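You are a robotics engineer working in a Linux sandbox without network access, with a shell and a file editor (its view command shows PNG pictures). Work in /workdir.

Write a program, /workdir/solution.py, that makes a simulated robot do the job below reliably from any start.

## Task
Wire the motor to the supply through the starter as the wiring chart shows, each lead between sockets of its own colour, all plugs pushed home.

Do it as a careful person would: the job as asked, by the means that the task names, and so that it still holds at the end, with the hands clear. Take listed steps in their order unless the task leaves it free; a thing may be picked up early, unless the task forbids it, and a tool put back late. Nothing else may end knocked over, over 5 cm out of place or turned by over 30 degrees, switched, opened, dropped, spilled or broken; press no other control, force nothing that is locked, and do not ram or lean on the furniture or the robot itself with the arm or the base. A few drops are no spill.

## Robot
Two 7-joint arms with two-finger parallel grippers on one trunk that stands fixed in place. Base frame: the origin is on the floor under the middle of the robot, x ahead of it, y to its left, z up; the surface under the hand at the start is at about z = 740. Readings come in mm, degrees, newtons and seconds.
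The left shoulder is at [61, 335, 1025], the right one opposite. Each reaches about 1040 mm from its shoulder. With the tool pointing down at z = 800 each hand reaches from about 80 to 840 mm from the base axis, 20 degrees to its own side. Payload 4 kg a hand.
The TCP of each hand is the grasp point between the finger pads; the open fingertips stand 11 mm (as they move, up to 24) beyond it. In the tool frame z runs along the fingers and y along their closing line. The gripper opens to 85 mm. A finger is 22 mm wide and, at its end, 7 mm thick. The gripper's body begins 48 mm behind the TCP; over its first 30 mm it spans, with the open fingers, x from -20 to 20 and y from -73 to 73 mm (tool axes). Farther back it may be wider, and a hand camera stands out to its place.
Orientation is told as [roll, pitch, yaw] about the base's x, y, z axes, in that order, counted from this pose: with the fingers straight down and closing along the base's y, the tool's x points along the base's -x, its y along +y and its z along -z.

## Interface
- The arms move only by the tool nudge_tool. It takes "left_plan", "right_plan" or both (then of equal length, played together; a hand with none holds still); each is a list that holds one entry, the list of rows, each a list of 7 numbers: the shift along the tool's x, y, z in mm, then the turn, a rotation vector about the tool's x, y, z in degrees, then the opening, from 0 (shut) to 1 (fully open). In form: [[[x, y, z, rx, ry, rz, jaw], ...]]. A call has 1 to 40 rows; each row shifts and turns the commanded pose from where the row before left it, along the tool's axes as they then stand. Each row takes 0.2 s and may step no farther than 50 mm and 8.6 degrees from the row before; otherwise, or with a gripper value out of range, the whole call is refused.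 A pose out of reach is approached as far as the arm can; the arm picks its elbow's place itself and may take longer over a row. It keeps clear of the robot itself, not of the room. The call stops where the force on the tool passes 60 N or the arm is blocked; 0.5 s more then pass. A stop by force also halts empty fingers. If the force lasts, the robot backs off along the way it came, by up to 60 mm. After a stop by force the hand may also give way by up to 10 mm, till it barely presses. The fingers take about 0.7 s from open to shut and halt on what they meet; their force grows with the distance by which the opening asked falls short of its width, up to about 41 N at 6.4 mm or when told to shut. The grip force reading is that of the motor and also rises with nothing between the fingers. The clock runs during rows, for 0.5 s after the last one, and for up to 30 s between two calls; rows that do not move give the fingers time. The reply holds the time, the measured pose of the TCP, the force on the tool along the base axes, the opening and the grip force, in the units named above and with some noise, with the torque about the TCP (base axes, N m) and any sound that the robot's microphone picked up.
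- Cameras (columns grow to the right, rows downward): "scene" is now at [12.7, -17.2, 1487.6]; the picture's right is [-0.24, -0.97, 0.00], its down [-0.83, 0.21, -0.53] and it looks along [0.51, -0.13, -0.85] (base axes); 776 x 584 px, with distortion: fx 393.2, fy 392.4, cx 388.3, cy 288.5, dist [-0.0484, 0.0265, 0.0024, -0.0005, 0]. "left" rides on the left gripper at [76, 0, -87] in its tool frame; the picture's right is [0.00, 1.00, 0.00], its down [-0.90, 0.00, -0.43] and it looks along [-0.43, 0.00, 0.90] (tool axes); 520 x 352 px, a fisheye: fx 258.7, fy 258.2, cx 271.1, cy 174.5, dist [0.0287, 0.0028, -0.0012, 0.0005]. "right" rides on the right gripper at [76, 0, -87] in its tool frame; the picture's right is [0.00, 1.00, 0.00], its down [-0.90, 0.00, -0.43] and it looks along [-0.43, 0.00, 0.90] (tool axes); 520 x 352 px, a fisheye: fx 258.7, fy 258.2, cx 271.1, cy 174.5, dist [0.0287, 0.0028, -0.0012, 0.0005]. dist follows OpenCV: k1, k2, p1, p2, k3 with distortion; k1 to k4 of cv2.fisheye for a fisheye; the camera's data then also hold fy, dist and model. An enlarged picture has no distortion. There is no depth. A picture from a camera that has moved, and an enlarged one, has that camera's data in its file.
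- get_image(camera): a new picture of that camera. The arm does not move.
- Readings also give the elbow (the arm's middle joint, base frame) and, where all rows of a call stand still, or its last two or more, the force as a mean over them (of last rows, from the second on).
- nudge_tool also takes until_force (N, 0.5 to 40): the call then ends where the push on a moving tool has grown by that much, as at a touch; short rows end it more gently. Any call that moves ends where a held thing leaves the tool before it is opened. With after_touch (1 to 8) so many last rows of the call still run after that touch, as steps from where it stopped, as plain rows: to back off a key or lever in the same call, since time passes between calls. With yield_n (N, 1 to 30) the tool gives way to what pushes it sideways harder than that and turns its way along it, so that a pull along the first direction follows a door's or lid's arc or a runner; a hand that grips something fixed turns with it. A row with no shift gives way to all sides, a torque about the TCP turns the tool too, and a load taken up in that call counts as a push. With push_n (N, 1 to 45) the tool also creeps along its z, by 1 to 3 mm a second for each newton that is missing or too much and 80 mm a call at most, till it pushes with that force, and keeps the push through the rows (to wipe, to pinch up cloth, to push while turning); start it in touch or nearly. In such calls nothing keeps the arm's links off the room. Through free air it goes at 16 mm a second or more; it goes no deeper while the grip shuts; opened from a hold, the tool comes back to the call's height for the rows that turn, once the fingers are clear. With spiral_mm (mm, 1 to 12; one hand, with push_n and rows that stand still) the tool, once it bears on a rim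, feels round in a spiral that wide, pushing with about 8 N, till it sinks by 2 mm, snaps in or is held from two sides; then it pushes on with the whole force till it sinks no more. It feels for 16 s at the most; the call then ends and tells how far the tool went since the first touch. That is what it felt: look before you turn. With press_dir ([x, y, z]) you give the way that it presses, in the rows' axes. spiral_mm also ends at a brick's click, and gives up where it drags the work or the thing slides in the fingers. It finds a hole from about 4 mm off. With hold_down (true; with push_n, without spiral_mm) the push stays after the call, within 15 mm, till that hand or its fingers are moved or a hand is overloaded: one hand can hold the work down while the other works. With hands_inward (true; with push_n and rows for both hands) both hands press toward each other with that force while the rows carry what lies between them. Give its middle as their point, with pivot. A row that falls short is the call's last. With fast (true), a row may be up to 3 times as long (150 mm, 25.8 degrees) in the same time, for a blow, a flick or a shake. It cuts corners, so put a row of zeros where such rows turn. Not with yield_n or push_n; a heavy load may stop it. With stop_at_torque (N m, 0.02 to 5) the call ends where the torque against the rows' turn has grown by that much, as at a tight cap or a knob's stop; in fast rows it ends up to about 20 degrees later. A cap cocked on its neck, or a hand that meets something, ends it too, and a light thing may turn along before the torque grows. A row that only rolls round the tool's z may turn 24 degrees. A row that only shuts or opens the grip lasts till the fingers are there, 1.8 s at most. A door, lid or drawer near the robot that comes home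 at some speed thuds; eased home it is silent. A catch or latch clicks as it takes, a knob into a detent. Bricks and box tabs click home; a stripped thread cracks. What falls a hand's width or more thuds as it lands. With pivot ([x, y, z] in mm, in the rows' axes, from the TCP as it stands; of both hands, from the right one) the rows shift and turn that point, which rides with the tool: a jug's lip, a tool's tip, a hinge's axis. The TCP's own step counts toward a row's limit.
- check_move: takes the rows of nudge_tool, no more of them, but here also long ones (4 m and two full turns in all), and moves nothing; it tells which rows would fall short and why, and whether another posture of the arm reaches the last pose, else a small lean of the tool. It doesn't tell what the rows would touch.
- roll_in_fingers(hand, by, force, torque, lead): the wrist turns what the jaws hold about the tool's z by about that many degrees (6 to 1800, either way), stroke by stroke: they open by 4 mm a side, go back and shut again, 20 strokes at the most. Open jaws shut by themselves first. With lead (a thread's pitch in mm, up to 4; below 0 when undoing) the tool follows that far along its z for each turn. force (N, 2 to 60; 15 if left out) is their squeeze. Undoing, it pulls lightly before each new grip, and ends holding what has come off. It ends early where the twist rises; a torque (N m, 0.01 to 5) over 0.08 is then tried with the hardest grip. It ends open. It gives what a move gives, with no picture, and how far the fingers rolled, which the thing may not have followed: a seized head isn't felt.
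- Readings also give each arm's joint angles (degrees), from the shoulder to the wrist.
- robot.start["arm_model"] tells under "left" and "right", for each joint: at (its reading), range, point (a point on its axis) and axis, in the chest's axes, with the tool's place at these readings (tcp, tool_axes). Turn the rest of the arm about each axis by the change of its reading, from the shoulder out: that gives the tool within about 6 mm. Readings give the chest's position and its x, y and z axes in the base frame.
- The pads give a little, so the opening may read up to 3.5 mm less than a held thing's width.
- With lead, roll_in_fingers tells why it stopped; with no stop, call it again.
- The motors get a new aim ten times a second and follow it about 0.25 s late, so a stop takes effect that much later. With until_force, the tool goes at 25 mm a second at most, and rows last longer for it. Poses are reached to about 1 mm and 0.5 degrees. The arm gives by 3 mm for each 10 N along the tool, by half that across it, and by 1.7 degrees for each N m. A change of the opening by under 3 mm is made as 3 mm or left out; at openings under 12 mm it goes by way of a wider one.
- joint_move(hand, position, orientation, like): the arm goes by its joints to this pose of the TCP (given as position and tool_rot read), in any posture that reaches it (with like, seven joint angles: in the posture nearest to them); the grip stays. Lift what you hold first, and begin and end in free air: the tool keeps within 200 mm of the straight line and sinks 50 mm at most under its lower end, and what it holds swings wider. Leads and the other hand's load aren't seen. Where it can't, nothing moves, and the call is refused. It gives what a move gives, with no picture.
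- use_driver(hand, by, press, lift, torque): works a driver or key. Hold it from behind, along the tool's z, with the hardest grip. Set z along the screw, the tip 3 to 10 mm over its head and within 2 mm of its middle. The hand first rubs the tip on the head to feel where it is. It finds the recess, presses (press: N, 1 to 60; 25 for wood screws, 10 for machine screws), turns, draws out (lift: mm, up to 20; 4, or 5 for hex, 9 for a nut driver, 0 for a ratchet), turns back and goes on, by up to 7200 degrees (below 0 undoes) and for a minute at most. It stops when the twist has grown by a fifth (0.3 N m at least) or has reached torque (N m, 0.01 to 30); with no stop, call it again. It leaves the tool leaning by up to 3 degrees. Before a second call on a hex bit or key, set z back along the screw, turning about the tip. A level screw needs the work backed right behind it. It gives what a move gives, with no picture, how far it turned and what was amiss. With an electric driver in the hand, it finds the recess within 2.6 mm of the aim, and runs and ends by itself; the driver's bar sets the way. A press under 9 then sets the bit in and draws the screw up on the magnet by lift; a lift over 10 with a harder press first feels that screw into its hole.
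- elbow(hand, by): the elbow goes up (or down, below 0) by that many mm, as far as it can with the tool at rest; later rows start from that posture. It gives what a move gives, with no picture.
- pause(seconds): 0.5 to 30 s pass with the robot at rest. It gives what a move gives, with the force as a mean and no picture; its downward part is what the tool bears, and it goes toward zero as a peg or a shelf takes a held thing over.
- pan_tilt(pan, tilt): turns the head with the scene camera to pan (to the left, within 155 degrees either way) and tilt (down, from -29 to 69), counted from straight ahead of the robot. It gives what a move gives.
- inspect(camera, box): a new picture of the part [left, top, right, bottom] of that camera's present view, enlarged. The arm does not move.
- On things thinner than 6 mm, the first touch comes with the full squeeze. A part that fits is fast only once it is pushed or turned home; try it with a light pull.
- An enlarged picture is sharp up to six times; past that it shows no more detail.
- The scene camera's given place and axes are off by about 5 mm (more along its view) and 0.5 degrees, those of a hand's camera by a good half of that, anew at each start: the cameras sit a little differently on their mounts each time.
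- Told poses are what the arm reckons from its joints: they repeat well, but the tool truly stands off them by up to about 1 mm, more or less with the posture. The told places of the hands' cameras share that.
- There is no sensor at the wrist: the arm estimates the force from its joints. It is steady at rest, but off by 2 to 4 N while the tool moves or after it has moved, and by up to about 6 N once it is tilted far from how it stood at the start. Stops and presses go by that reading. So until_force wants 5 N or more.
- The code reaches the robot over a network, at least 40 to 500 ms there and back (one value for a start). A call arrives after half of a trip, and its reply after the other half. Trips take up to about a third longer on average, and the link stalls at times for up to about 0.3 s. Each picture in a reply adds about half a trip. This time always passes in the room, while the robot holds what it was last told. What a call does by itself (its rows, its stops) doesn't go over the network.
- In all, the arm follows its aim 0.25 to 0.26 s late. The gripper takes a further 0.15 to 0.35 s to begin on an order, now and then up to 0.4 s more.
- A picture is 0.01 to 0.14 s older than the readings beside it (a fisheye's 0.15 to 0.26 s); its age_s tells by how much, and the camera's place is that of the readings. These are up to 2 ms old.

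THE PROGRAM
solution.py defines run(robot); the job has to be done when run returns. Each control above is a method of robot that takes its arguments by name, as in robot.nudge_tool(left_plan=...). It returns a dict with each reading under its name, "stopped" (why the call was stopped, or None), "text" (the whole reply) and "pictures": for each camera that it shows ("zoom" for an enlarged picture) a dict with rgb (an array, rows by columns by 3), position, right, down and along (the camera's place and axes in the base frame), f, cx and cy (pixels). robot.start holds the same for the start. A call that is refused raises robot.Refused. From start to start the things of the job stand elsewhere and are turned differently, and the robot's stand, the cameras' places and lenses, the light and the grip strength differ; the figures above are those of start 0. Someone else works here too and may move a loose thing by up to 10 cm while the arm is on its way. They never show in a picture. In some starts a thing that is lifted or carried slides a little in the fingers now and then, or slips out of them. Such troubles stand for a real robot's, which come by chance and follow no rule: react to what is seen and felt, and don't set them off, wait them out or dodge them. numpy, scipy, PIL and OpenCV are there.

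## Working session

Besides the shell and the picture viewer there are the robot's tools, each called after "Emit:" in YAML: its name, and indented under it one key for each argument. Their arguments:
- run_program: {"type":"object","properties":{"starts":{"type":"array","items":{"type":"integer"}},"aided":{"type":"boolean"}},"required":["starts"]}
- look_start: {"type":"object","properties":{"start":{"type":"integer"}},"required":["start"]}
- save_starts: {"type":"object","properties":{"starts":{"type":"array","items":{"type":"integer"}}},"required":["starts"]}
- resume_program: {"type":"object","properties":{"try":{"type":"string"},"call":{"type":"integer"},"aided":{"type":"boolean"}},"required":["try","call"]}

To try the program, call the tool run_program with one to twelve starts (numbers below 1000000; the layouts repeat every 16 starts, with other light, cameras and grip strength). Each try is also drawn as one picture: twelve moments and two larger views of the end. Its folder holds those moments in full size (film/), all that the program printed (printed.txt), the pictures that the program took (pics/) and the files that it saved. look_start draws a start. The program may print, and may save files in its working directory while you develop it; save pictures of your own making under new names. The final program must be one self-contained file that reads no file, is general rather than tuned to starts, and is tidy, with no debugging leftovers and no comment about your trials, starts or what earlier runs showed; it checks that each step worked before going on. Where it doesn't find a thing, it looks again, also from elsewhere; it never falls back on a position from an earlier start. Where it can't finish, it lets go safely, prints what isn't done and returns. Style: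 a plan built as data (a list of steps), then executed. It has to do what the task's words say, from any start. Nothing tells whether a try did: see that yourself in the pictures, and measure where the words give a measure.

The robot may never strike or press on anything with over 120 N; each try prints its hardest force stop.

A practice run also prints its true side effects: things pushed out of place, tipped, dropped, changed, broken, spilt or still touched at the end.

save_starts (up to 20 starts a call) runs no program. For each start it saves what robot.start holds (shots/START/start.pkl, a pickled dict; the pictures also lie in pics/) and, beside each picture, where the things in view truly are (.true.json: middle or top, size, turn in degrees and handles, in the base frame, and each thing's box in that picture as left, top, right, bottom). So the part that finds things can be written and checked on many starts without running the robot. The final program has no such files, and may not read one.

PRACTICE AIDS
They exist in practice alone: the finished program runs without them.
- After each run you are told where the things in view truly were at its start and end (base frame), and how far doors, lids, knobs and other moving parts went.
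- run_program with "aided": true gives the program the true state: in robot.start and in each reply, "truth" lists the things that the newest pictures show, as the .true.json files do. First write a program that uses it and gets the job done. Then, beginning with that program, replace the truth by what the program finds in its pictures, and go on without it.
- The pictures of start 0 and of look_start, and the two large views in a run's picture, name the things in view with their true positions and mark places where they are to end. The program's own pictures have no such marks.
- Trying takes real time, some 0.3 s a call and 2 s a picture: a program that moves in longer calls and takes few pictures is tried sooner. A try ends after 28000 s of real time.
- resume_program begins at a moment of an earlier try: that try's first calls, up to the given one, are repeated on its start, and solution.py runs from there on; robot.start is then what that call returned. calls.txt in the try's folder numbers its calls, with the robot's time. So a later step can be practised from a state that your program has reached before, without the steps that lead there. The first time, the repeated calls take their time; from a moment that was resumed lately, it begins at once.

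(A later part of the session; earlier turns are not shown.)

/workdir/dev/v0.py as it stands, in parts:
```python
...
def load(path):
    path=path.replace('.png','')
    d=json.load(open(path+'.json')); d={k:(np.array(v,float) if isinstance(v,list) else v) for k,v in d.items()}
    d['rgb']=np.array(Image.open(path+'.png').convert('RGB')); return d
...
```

View /workdir/tmp/a.png

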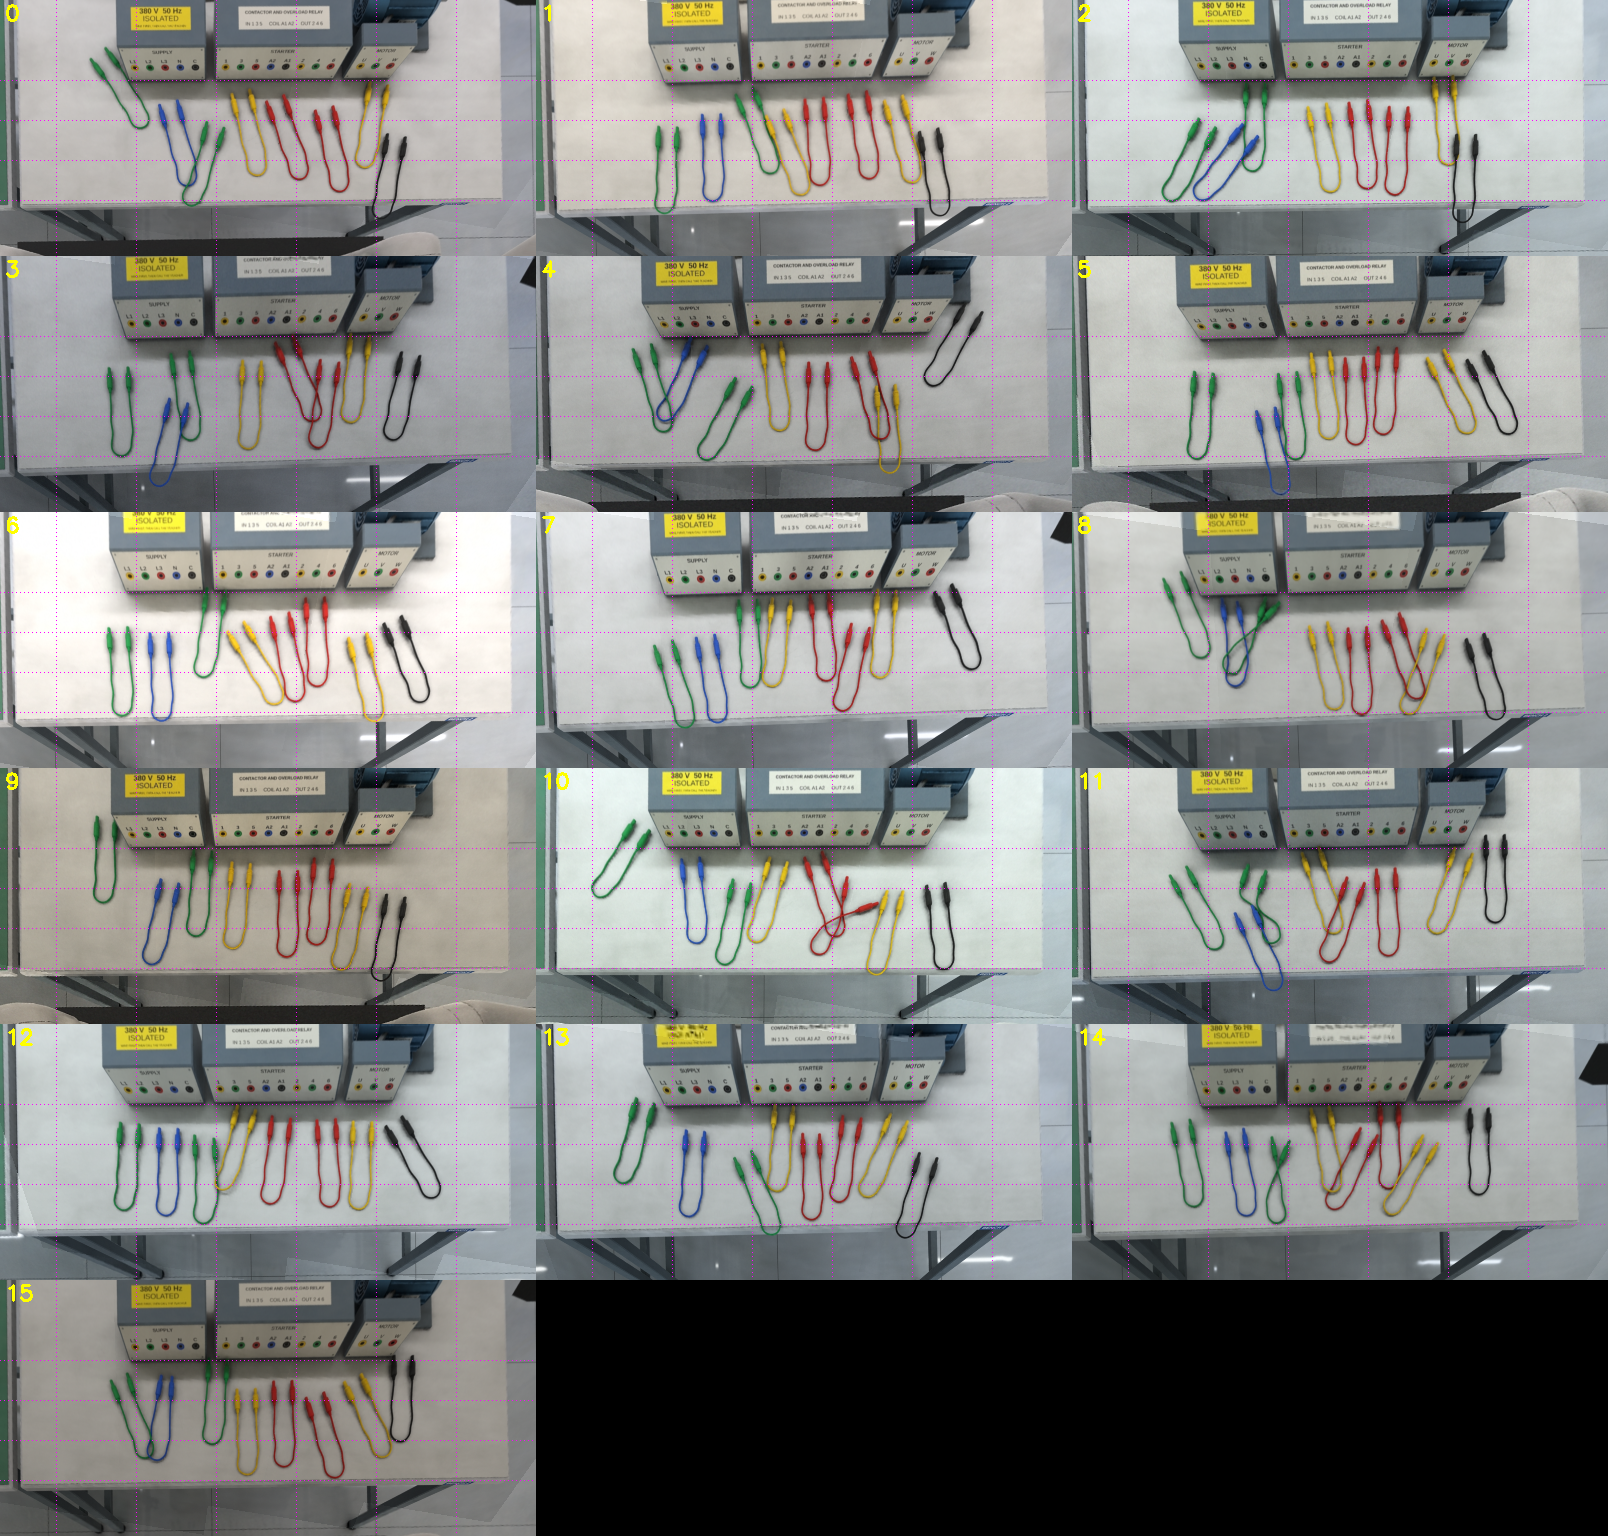

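```bash
cd /workdir; ls; ls dev runs tmp; cat dev/lib0.py; cat dev/cam.py; cat dev/v0.py; cat dev/mont.py
```

```text
dev
pics
runs
shots
solution.py
start0
tmp
dev:
cam.py
e1.py
lib0.py
mont.py
v0.py

runs:
002_start0
003_start0
004_start0
005_start0
006_start0
007_start0
008_start0
009_start0
010_start0
011_start0
011_start1
011_start2
011_start3
011_start4
011_start5
011_start6
011_start7
012_start10
012_start11
012_start12
012_start13
012_start14
012_start15
012_start8
012_start9

tmp:
a.png
m0.png
m1.png
m2.png
m3.png
rows.pkl
t1.py
import numpy as np, cv2, time, pickle
from scipy.spatial.transform import Rotation as Rot
np.set_printoptions(precision=1, suppress=True, linewidth=160)
R0 = np.diag([-1.0, 1.0, -1.0])
def rpy_to_R(rpy): return Rot.from_euler('xyz', rpy, degrees=True).as_matrix() @ R0
def R_to_rpy(R): return Rot.from_matrix(R @ R0).as_euler('xyz', degrees=True)
def toolR(yaw, lean): return rpy_to_R([0, -lean, yaw])
class Bot:
    def __init__(s, robot):
        s.r = robot; s.last = robot.start; s.jaw = {h: min(1.0, robot.start[h+'_width']/85) for h in ('left','right')}
        for h in s.jaw:
            if robot.start[h+'_grip_force'] > 10: s.jaw[h] = 0
        s.cmd = {h: s.pose(h) for h in s.jaw}
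    def pose(s, h): return np.array(s.last[h+'_position']), rpy_to_R(s.last[h+'_tool_rot'])
    def rows(s, h, targets, step=40, astep=7, jaw=None):
        p, R = s.cmd[h]; rows = []
        if jaw is not None: s.jaw[h] = jaw
        for (q, Q) in targets:
            q = p if q is None else np.array(q, float); Q = R if Q is None else Q
            rv = Rot.from_matrix(R.T @ Q).as_rotvec()
            n = int(max(1, np.ceil(np.linalg.norm(q-p)/step), np.ceil(np.degrees(np.linalg.norm(rv))/astep)))
            d = (q-p)/n; dR = Rot.from_rotvec(rv/n).as_matrix()
            for i in range(n):
                rows.append([*map(float, R.T @ d), *map(float, np.degrees(rv/n)), float(s.jaw[h])]); R = R @ dR
            p = q
        s.cmd[h] = (p, R)
        return rows
    def play(s, h, rows, **kw):
        t = time.time()
        for i in range(0, len(rows), 40):
            s.last = s.r.nudge_tool(**{h+'_plan': [rows[i:i+40]]}, **kw)
            if s.last['stopped']:
                s.cmd[h] = s.pose(h); break
        s.show(h, 'wall %.1f' % (time.time()-t))
        return s.last
    def show(s, h, x=''):
        L = s.last
        print('t', L['time'], h, L[h+'_position'], L[h+'_tool_rot'], 'F', L[h+'_force'], 'w', L[h+'_width'], L[h+'_grip_force'], (L['stopped'] or '')[:60], 'err', s.pose(h)[0]-s.cmd[h][0], x, [l for l in L['text'].split('\n') if 'sound' in l or 'click' in l or 'thud' in l or 'short' in l or 'hear' in l])
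    def move(s, h, p=None, R=None, jaw=None, step=40, astep=7, **kw):
        return s.play(h, s.rows(h, [(p, R)], step, astep, jaw), **kw)
    def grip(s, h, jaw):
        s.jaw[h] = jaw
        return s.play(h, [[0,0,0,0,0,0,float(jaw)]])
    def pic(s, cam, box=None):
        r = s.r.get_image(camera=cam) if box is None else s.r.inspect(camera=cam, box=box)
        s.truth = r.get('truth')
        return list(r['pictures'].values())[0]
    def tell(s):
        for t in s.truth or []:
            if 'lead' not in t['name']: print('   ', t)
import numpy as np, cv2, json
from PIL import Image
np.set_printoptions(precision=1, suppress=True, linewidth=160)
def load(path):
    path=path.replace('.png','')
    d=json.load(open(path+'.json')); d={k:(np.array(v,float) if isinstance(v,list) else v) for k,v in d.items()}
    d['rgb']=np.array(Image.open(path+'.png').convert('RGB')); return d
def axes(p):
    A=np.array([p['right'],p['down'],p['along']],float); u,_,v=np.linalg.svd(A); return u@v
def K(p): return np.array([[p['f'],0,p['cx']],[0,p.get('fy',p['f']),p['cy']],[0,0,1.]])
def rays(p,uv):
    uv=np.array(uv,float).reshape(-1,1,2)
    if p.get('model')=='fisheye': n=cv2.fisheye.undistortPoints(uv,K(p),np.array(p['dist']))
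    else: n=cv2.undistortPoints(uv,K(p),np.array(p.get('dist',np.zeros(5))))
    n=np.c_[n.reshape(-1,2),np.ones(len(uv))]; d=n@axes(p); return d/np.linalg.norm(d,axis=1)[:,None]
def project(p,P):
    c=(np.array(P,float).reshape(-1,3)-p['position'])@axes(p).T
    z=np.zeros(3)
    if p.get('model')=='fisheye': return cv2.fisheye.projectPoints(c.reshape(-1,1,3),z,z,K(p),np.array(p['dist']))[0].reshape(-1,2)
    return cv2.projectPoints(c,z,z,K(p),np.array(p.get('dist',np.zeros(5))))[0].reshape(-1,2)
def tri(obs):
    A=np.zeros((3,3));b=np.zeros(3)
    for p,uv in obs:
        d=rays(p,uv)[0];M=np.eye(3)-np.outer(d,d);A+=M;b+=M@p['position']
    X=np.linalg.solve(A,b)
    return X,[np.linalg.norm(project(p,X)[0]-uv).round(1) for p,uv in obs]
def onz(p,uv,z):
    d=rays(p,uv); return p['position']+d*((z-p['position'][2])/d[:,2])[:,None]
import numpy as np, cv2, json, glob
from PIL import Image
from scipy.spatial.transform import Rotation as Rot
from scipy import ndimage as ndi
from scipy.optimize import least_squares
np.set_printoptions(precision=1, suppress=True, linewidth=160)
def load(path):
    path=path.replace('.png','')
    d=json.load(open(path+'.json')); d={k:(np.array(v,float) if isinstance(v,list) else v) for k,v in d.items()}
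    d['rgb']=np.array(Image.open(path+'.png').convert('RGB')); return d
class View:
    def __init__(s, pic, fix=None):
        s.pic=pic; s.rgb=pic['rgb']
        u,_,v=np.linalg.svd(np.array([pic['right'],pic['down'],pic['along']],float))
        s.axes=u@v; s.position=np.array(pic['position'],float)
        if fix is not None:
            s.position=s.position+fix[:3]@s.axes
            s.axes=Rot.from_rotvec(fix[3:6],degrees=True).as_matrix().T@s.axes
        s.f=np.array([pic['f'],pic.get('fy',pic['f'])]); s.c=np.array([pic['cx'],pic['cy']])
        s.model=pic.get('model'); s.dist=np.array(pic.get('dist',[]),float)
    def project(s,P):
        c=(np.asarray(P,float)-s.position)@s.axes.T
        n=c[...,:2]/np.maximum(c[...,2:],1e-3); r2=(n**2).sum(-1,keepdims=True)
        if s.model=='fisheye':
            r=np.sqrt(r2)+1e-12; t=np.arctan(r)
            n=n*t*np.polyval([*s.dist[::-1],1],t*t)/r
        elif s.model:
            k1,k2,p1,p2,k3=s.dist; x,y=n[...,:1],n[...,1:]
            n=n*(1+r2*(k1+r2*(k2+r2*k3)))+np.concatenate([2*p1*x*y+p2*(r2+2*x*x),p1*(r2+2*y*y)+2*p2*x*y],-1)
        return n*s.f+s.c
    def sample(s,P,img=None):
        uv=s.project(P).astype(np.float32); img=s.rgb if img is None else img
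        h,w=img.shape[:2]
        ok=(uv[...,0]>=0)&(uv[...,0]<=w-1)&(uv[...,1]>=0)&(uv[...,1]<=h-1)
        return cv2.remap(img,uv[...,0],uv[...,1],cv2.INTER_LINEAR,borderMode=cv2.BORDER_REPLICATE),ok
COL=['yellow','green','red','blue','black']
SOCK=[0,1,2,3,4, 0,1,2,3,4,0,1,2, 0,1,2]
SY=-36.0*np.array([0,1,2,3,4, 6,7,8,9,10,11,12,13, 15,16,17])
def tints(rgb):
    f=rgb.astype(np.float32); r,g,b=f[...,0],f[...,1],f[...,2]; m=f.max(-1)+10
    return np.stack([(np.minimum(r,g*1.15)-b-np.maximum(0,.55*r-g)*3)/m,(g-np.maximum(r,b))/m*1.6,(r-np.maximum(g,b))/m,(b-np.maximum(r,g))/m*1.4],-1).clip(0,1)
def find_row(v):
    best=(-1,)
    for yaw in np.arange(-24,24.1,1.0):
        Rz=Rot.from_euler('z',yaw,degrees=True).as_matrix()
        X,Y=np.meshgrid(np.arange(380,950,2.),np.arange(600,-900,-2.),indexing='ij')
        P=np.stack([X,Y,np.full_like(X,785)],-1)@Rz.T
        T=cv2.GaussianBlur(v.sample(P,tints(v.rgb))[0],(0,0),2.0)
        n=T.shape[1]-324-9; S=0
        for c,y in zip(SOCK,SY):
            if c==4: continue
            k=int(-y/2)+9
            S=S+np.minimum(T[:,k:k+n,c]-np.maximum(T[:,k-9:k-9+n,c],T[:,k+9:k+9+n,c]),0.12)
        i,j=np.unravel_index(S.argmax(),S.shape)
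        if S[i,j]>best[0]: best=(S[i,j],P[i,j+9],yaw)
    return best
def runs16():
    return [f'runs/{"011" if s<8 else "012"}_start{s}' for s in range(16)]
import sys,glob
from PIL import Image, ImageDraw
def mont(fs,out='tmp/a.png',cols=3,w=None):
    ims=[Image.open(f).convert('RGB') for f in fs]
    w=w or 520
    ims=[i.resize((w,int(i.height*w/i.width)),Image.LANCZOS) if i.width!=w else i for i in ims]
    h=max(i.height for i in ims); rows=(len(ims)+cols-1)//cols
    M=Image.new('RGB',(w*cols,h*rows))
    for k,(i,f) in enumerate(zip(ims,fs)):
        ImageDraw.Draw(i).text((3,3),f.split('/')[-1],fill=(255,0,255)); M.paste(i,((k%cols)*w,(k//cols)*h))
    M.save(out)
if __name__=='__main__':
    mont(sys.argv[3:],cols=int(sys.argv[1]),w=int(sys.argv[2]))
```

```bash
cd /workdir; cat dev/e1.py; cat shots/0/pics/*scene*.true.json | head -c 3000; ls shots/0 shots/0/pics
```

```text
def run(robot):
    b = Bot(robot)
    L=b.rows('left',[([430,330,1170],toolR(0,30))]); R=b.rows('right',[([430,-330,1170],toolR(0,30))])
    n=max(len(L),len(R)); z=[0,0,0,0,0,0,1.]
    b.last=robot.nudge_tool(left_plan=[L+[z]*(n-len(L))],right_plan=[R+[z]*(n-len(R))])
    b.show('left'); b.show('right')
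    r=robot.pan_tilt(pan=-10,tilt=55)
    p=b.pic('scene')
    A=np.array([p['right'],p['down'],p['along']])
    for y0,y1 in ((520,40),(120,-360),(-280,-760)):
        P=np.array([[x,y,z] for x,z in ((260,740),(760,800)) for y in (y0,y1)])
        c=(P-p['position'])@A.T; uv=c[:,:2]/c[:,2:]*p['f']+[p['cx'],p['cy']]
        b.pic('scene',[int(v) for v in (*np.maximum(uv.min(0),0),*np.minimum(uv.max(0),[775,583]))])
{"time_s": 0.0, "things": [{"name": "yellow lead", "centre": [395.0, -134.0, 743.0], "corners": [[332.0, -161.0, 742.0], [479.0, -139.0, 747.0], [469.0, -94.0, 747.0], [328.0, -128.0, 742.0]], "top_z": 747.0, "box": [368, 281, 415, 344]}, {"name": "yellow plug", "centre": [502.0, -87.0, 747.0], "size": [14.0, 14.0, 51.0], "yaw": -77.0, "tilt": 90, "foot_top_z": [740.0, 754.0], "box": [357, 268, 370, 289]}, {"name": "yellow plug", "centre": [512.0, -132.0, 747.0], "size": [14.0, 14.0, 51.0], "yaw": -77.0, "tilt": 90, "foot_top_z": [740.0, 754.0], "box": [374, 261, 388, 282]}, {"name": "green lead", "centre": [513.0, 175.0, 743.0], "corners": [[463.0, 130.0, 742.0], [596.0, 198.0, 747.0], [569.0, 236.0, 747.0], [447.0, 157.0, 742.0]], "top_z": 747.0, "box": [217, 269, 270, 323]}, {"name": "green plug", "centre": [596.0, 255.0, 747.0], "size": [14.0, 14.0, 51.0], "yaw": -54.0, "tilt": 90, "foot_top_z": [740.0, 754.0], "box": [201, 266, 219, 283]}, {"name": "green plug", "centre": [623.0, 218.0, 747.0], "size": [14.0, 14.0, 51.0], "yaw": -54.0, "tilt": 90, "foot_top_z": [740.0, 754.0], "box": [218, 254, 236, 270]}, {"name": "red lead", "centre": [352.0, -344.0, 743.0], "corners": [[289.0, -370.0, 742.0], [436.0, -349.0, 747.0], [426.0, -304.0, 747.0], [284.0, -338.0, 742.0]], "top_z": 747.0, "box": [462, 279, 515, 340]}, {"name": "red plug", "centre": [459.0, -297.0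, 747.0], "size": [14.0, 14.0, 51.0], "yaw": -77.0, "tilt": 90, "foot_top_z": [740.0, 754.0], "box": [448, 265, 464, 287]}, {"name": "red plug", "centre": [469.0, -342.0, 747.0], "size": [14.0, 14.0, 51.0], "yaw": -77.0, "tilt": 90, "foot_top_z": [740.0, 754.0], "box": [465, 259, 482, 279]}, {"name": "blue lead", "centre": [371.0, 44.0, 743.0], "corners": [[308.0, 17.0, 742.0], [455.0, 41.0, 747.0], [444.0, 86.0, 747.0], [303.0, 49.0, 742.0]], "top_z": 747.0, "box": [289, 306, 335, 374]}, {"name": "blue plug", "centre": [477.0, 94.0, 747.0], "size": [14.0, 14.0, 51.0], "yaw": -76.0, "tilt": 90, "foot_top_z": [740.0, 754.0], "box": [278, 293, 291, 316]}, {"name": "blue plug", "centre": [487.0, 50.0, 747.0], "size": [14.0, 14.0, 51.0], "yaw": -76.0, "tilt": 90, "foot_top_z": [740.0, 754.0], "box": [298, 285, 311, 308]}, {"name": "black lead", "centre": [280.0, -471.0, 743.0], "corners": [[355.0, -509.0, 747.0], [364.0, -464.0, 747.0], [220.0, -439.0, 741.0], [212.0, -470.0, 741.0]], "top_z": 747.0, "box": [538, 294, 575, 360]}, {"name": "black plug", "centre": [397.0, -470.0, 747.0], "size": [14.0, 14.0, 51.0], "yaw": -100.0, "tilt": 90, "foot_top_z": [740.0, 754.0], "box": [530, 272, 540, 295]}, {"name": "black plug", "centre": [388.0, -515.0, 747.0], "size": [14.0, 14.0, 51.0], "yaw": -100.0, "tilt": 90, "foot_top_z": [740.0, 754.0], "box": [549, 271, 560, 294]}, {"name": "yellow lead", "centre": [411.0, -430.0, 743.0], "corners": [[487.0, -467.0, 747.0], [495.0, -421.0, 747.0], [351.0, -398.0, 742.0], [343.0, -430.0, 742.0]], "top_z": 747.0, "box": [498, 251, 531, 309]}]}shots/0:
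pics
start.pkl

shots/0/pics:
000_left.json
000_left.png
000_left.true.json
000_right.json
000_right.png
000_right.true.json
000_scene.json
000_scene.png
000_scene.true.json
```

View /workdir/tmp/m0.png

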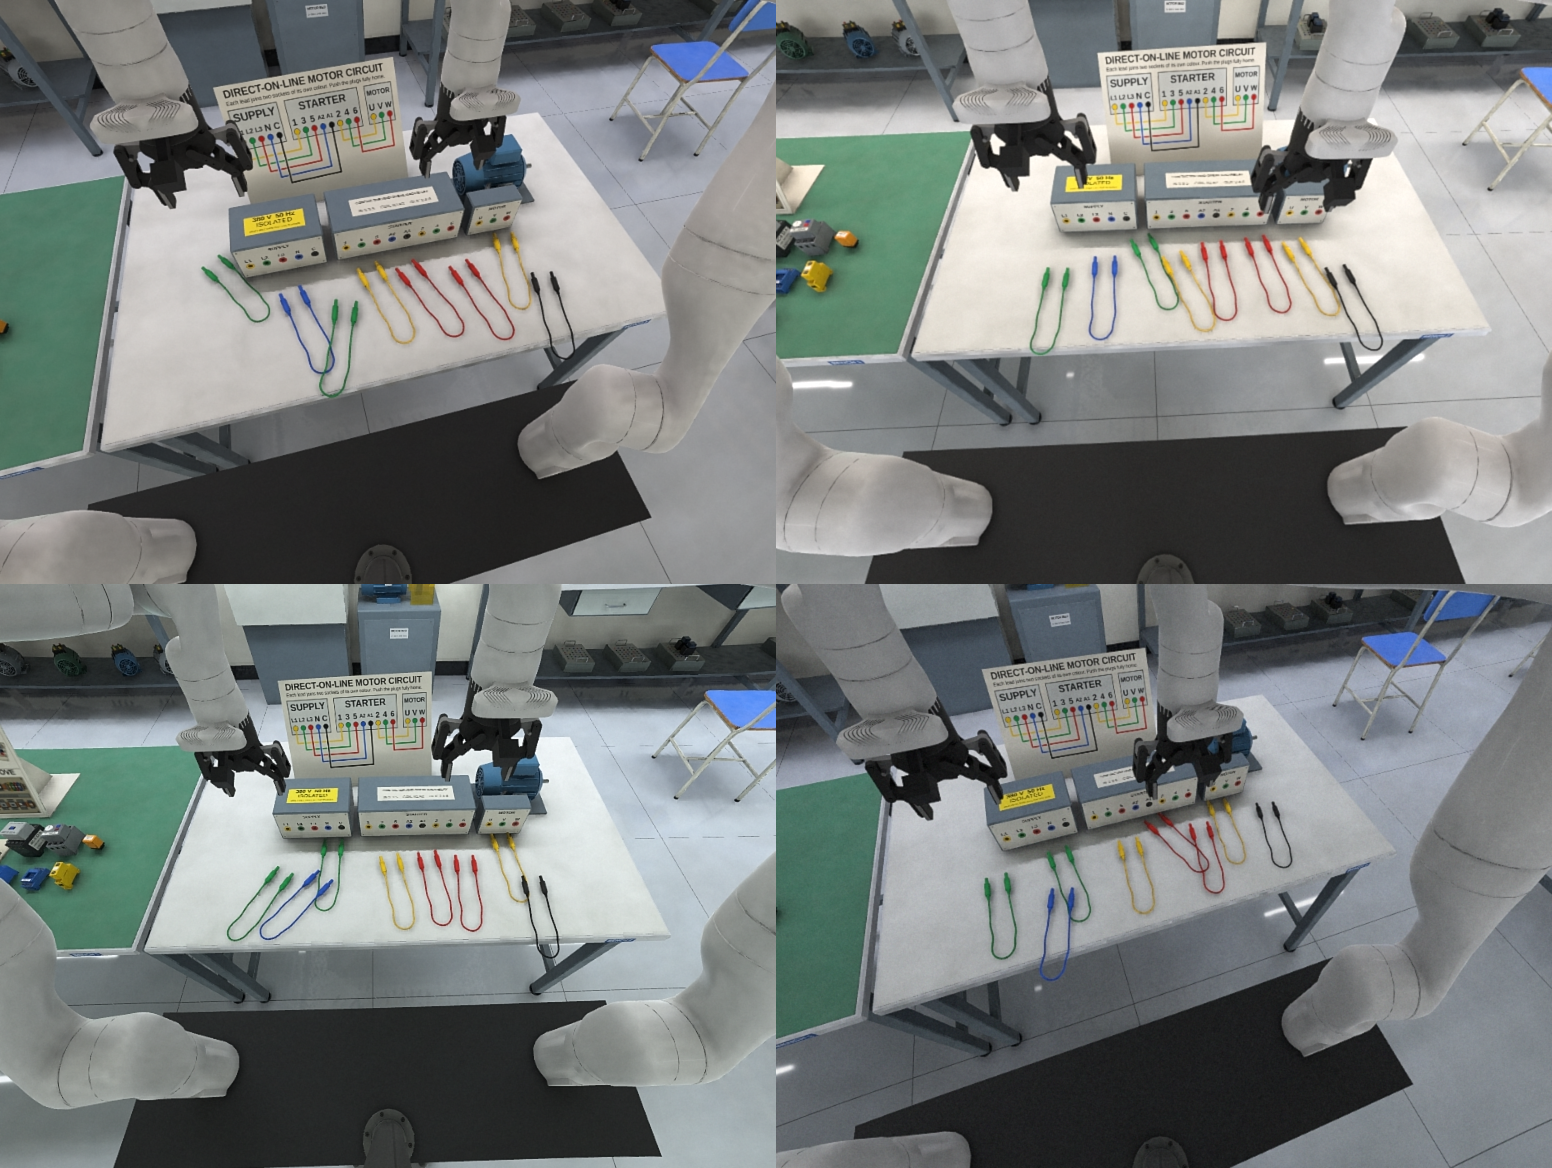

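```bash
cd /workdir; ls runs/011_start0/pics; cat tmp/t1.py; python3 dev/mont.py 2 776 runs/011_start0/pics/00[1-9]*.png
```

```text
000_left.json
000_left.png
000_right.json
000_right.png
000_scene.json
000_scene.png
003_scene.json
003_scene.png
004_zoom.json
004_zoom.png
005_zoom.json
005_zoom.png
006_zoom.json
006_zoom.png
import sys; sys.path.insert(0,'dev')
from v0 import *
import pickle
out=[];rows=[]
for s,d in enumerate(runs16()):
    fs=sorted(glob.glob(d+'/pics/*.png'))[3:]
    V=[View(load(f)) for f in fs]
    sc,o,yaw=find_row(V[0]); print(s,round(float(sc),2),o,yaw); rows.append((o,yaw))
    Rz=Rot.from_euler('z',yaw,degrees=True).as_matrix()
    X,Y=np.meshgrid(np.arange(200,-440,-2.5),np.arange(340,-1000,-2.5),indexing='ij')
    P=np.stack([X,Y,np.full_like(X,740-785)],-1)@Rz.T+o
    im=V[0].sample(P)[0]
    for v in V[1:]:
        a,ok=v.sample(P,cv2.GaussianBlur(v.rgb,(0,0),1)); im[ok]=a[ok]
    for x in (0,-100,-200,-300): im[int((200-x)/2.5),::4]=(255,0,255)
    for y in (200,0,-200,-400,-600,-800): im[::4,int((340-y)/2.5)]=(255,0,255)
    cv2.putText(im,str(s),(5,20),0,.7,(255,255,0),2)
    out.append(im)
pickle.dump(rows,open('tmp/rows.pkl','wb'))
out+= [out[0]*0]*2
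Image.fromarray(np.vstack([np.hstack(out[i*3:i*3+3]) for i in range(6)])).save('tmp/a.png')
```

View /workdir/tmp/a.png

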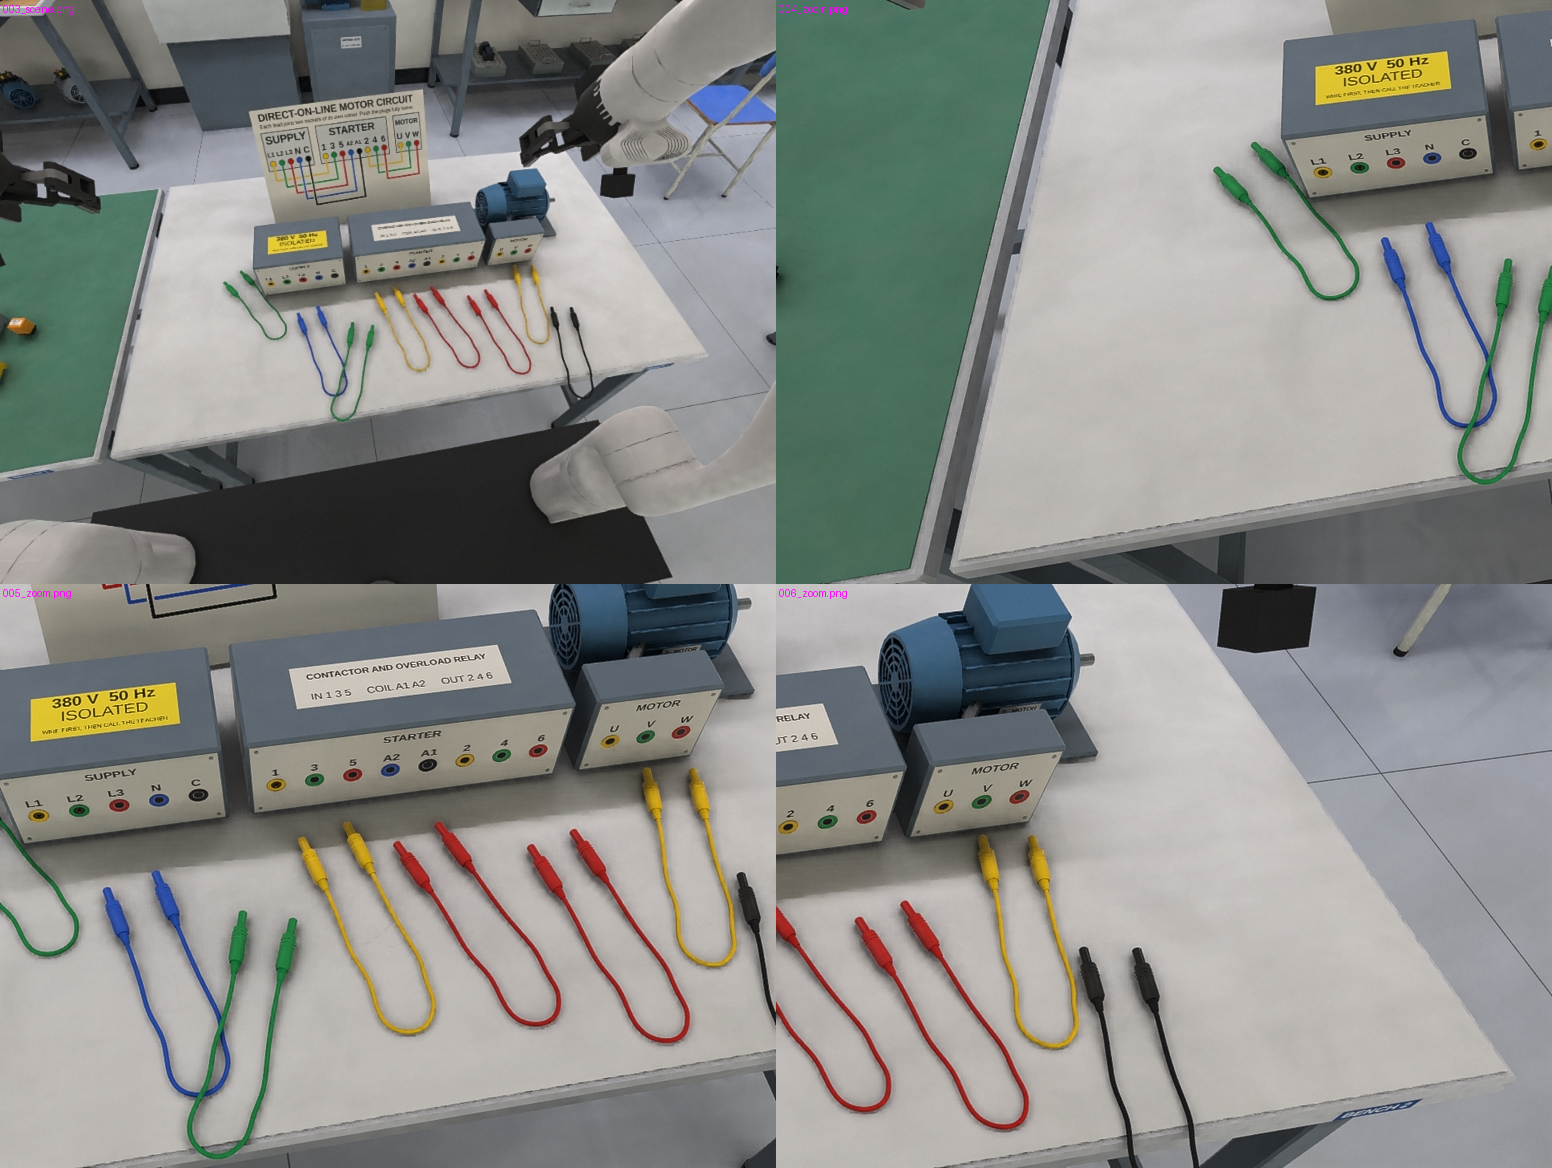

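```bash
cd /workdir; python3 - <<'E'
import pickle,json,glob
d=pickle.load(open('shots/0/start.pkl','rb'))
for h in ('left','right'):
    m=d['arm_model'][h]
    print(h, m if not isinstance(m,dict) else {k:v for k,v in m.items()})
for s in range(16):
    t=json.load(open(glob.glob(f'shots/{s}/pics/*scene.true.json')[0]))
    d=pickle.load(open(f'shots/{s}/start.pkl','rb'))
    print(s,[x['centre'][2] for x in t['things'] if 'plug' in x['name']], d['left_joint angles'][6], d['right_joint angles'][6], d['chest position'])
E
ls runs/010_start0/pics runs/007_start0/pics runs/008_start0/pics runs/009_start0/pics| tr '\n' ' '
```

```text
left {'at': [6.92, 19.07, -31.42, 72.83, 9.77, 90.69, 143.29], 'range': [[-175.0, 175.0], [-126.0, 126.0], [-175.0, 175.0], [2.0, 145.0], [-175.0, 175.0], [-117.0, 117.0], [-175.0, 175.0]], 'point': [[60.0, 330.0, -128.4], [60.6, 335.3, 0.0], [129.7, 333.4, 198.8], [194.1, 320.1, 398.8], [357.2, 190.2, 402.4], [442.0, 126.6, 403.8], [441.8, 126.3, 236.3]], 'axis': [[0.0, 0.0, -1.0], [0.1205, 0.9927, 0.0], [0.3244, -0.0394, 0.9451], [0.5919, 0.7878, -0.1703], [0.8007, -0.5989, 0.0125], [0.599, 0.8008, -0.0007], [-0.0001, -0.0009, -1.0]], 'slides': [False, False, False, False, False, False, False], 'tcp': [441.8, 126.2, 94.3], 'tool_axes': [[-1.0, 0.0015, 0.0001], [0.0015, 1.0, -0.0009], [-0.0001, -0.0009, -1.0]]}
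right {'at': [-28.29, 28.33, -62.47, 83.21, 25.04, 83.42, 145.83], 'range': [[-175.0, 175.0], [-126.0, 126.0], [-175.0, 175.0], [2.0, 145.0], [-175.0, 175.0], [-117.0, 117.0], [-175.0, 175.0]], 'point': [[60.0, -330.0, -128.4], [57.5, -334.7, 0.0], [142.3, -387.7, 185.2], [227.3, -430.0, 373.0], [395.7, -308.9, 352.0], [482.7, -249.7, 340.0], [482.7, -249.5, 172.5]], 'axis': [[0.0, 0.0, 1.0], [0.4739, 0.8806, 0.0], [-0.4179, 0.2249, -0.8802], [-0.4683, 0.7769, 0.4208], [-0.8225, -0.5573, 0.1138], [-0.5609, 0.8279, 0.0003], [-0.0005, -0.0007, 1.0]], 'slides': [False, False, False, False, False, False, False], 'tcp': [482.8, -249.4, 30.5], 'tool_axes': [[-1.0, 0.0008, -0.0005], [0.0008, 1.0, 0.0007], [0.0005, 0.0007, -1.0]]}
0 [747.0, 747.0, 747.0, 747.0, 747.0, 747.0, 747.0, 747.0, 747.0, 747.0] 143.3 145.8 [0.0, 0.1, 1024.9]
1 [747.0, 747.0, 747.0, 747.0, 747.0, 747.0, 747.0, 747.0, 747.0, 747.0] 146.2 150.3 [-0.1, 0.1, 1024.8]
2 [747.0, 747.0, 747.0, 747.0, 747.0, 747.0, 747.0, 747.0, 747.0, 747.0] 157.2 145.6 [0.2, -0.0, 1024.7]
3 [747.0, 747.0, 747.0, 747.0, 747.0, 747.0, 747.0, 747.0, 747.0, 747.0] 145.0 146.1 [-0.1, 0.2, 1024.6]
4 [747.0, 747.0, 747.0, 747.0, 747.0, 747.0, 747.0, 747.0, 747.0, 747.0] 119.9 143.2 [0.1, 0.1, 1024.9]
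5 [747.0, 747.0, 747.0, 747.0, 747.0, 747.0, 747.0, 747.0, 747.0, 747.0] 143.6 143.4 [-0.0, -0.0, 1024.9]
6 [747.0, 747.0, 747.0, 747.0, 747.0, 747.0, 747.0, 747.0, 747.0, 747.0] 144.5 142.3 [-0.1, 0.1, 1025.0]
7 [747.0, 747.0, 747.0, 747.0, 747.0, 747.0, 747.0, 747.0, 747.0, 747.0] 141.6 138.1 [-0.0, -0.0, 1024.8]
8 [747.0, 747.0, 747.0, 747.0, 747.0, 747.0, 747.0, 747.0, 747.0, 747.0] 143.7 144.2 [0.0, 0.0, 1024.7]
9 [747.0, 747.0, 747.0, 747.0, 747.0, 747.0, 747.0, 747.0, 747.0, 747.0] 148.5 142.4 [-0.0, -0.1, 1024.8]
10 [747.0, 747.0, 747.0, 747.0, 747.0, 747.0, 747.0, 747.0, 747.0, 747.0] 133.0 145.5 [-0.0, 0.0, 1024.9]
11 [747.0, 747.0, 747.0, 747.0, 747.0, 747.0, 747.0, 747.0, 747.0, 747.0] 134.5 141.9 [0.1, -0.1, 1024.7]
12 [747.0, 747.0, 747.0, 747.0, 747.0, 747.0, 747.0, 747.0, 747.0, 747.0] 164.4 141.1 [-0.2, 0.1, 1024.9]
13 [747.0, 747.0, 747.0, 747.0, 747.0, 747.0, 747.0, 747.0, 747.0, 747.0] -154.6 142.1 [-0.2, -0.0, 1024.9]
14 [747.0, 747.0, 747.0, 747.0, 747.0, 747.0, 747.0, 747.0, 747.0, 747.0] 147.2 138.6 [-0.1, -0.0, 1024.8]
15 [747.0, 747.0, 747.0, 747.0, 747.0, 747.0, 747.0, 747.0, 747.0, 747.0] 142.0 146.5 [-0.1, 0.0, 1024.9]
runs/007_start0/pics: 000_left.json 000_left.png 000_right.json 000_right.png 000_scene.json 000_scene.png 008_zoom.json 008_zoom.png 021_zoom.json 021_zoom.png 024_zoom.json 024_zoom.png 027_left.json 027_left.png 029_zoom.json 029_zoom.png  runs/008_start0/pics: 033_right.json 033_right.png 034_zoom.json 034_zoom.png 042_zoom.json 042_zoom.png 054_zoom.json 054_zoom.png 059_zoom.json 059_zoom.png  runs/009_start0/pics: 035_zoom.json 035_zoom.png 046_zoom.json 046_zoom.png 051_zoom.json 051_zoom.png  runs/010_start0/pics: 000_left.json 000_left.png 000_right.json 000_right.png 000_scene.json 000_scene.png 008_zoom.json 008_zoom.png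 012_zoom.json 012_zoom.png 016_zoom.json 016_zoom.png 020_zoom.json 020_zoom.png 023_zoom.json 023_zoom.png 027_zoom.json 027_zoom.png 030_zoom.json 030_zoom.png 032_zoom.json 032_zoom.png 035_zoom.json 035_zoom.png 044_zoom.json 044_zoom.png 061_zoom.json 061_zoom.png 064_left.json 064_left.png 
```

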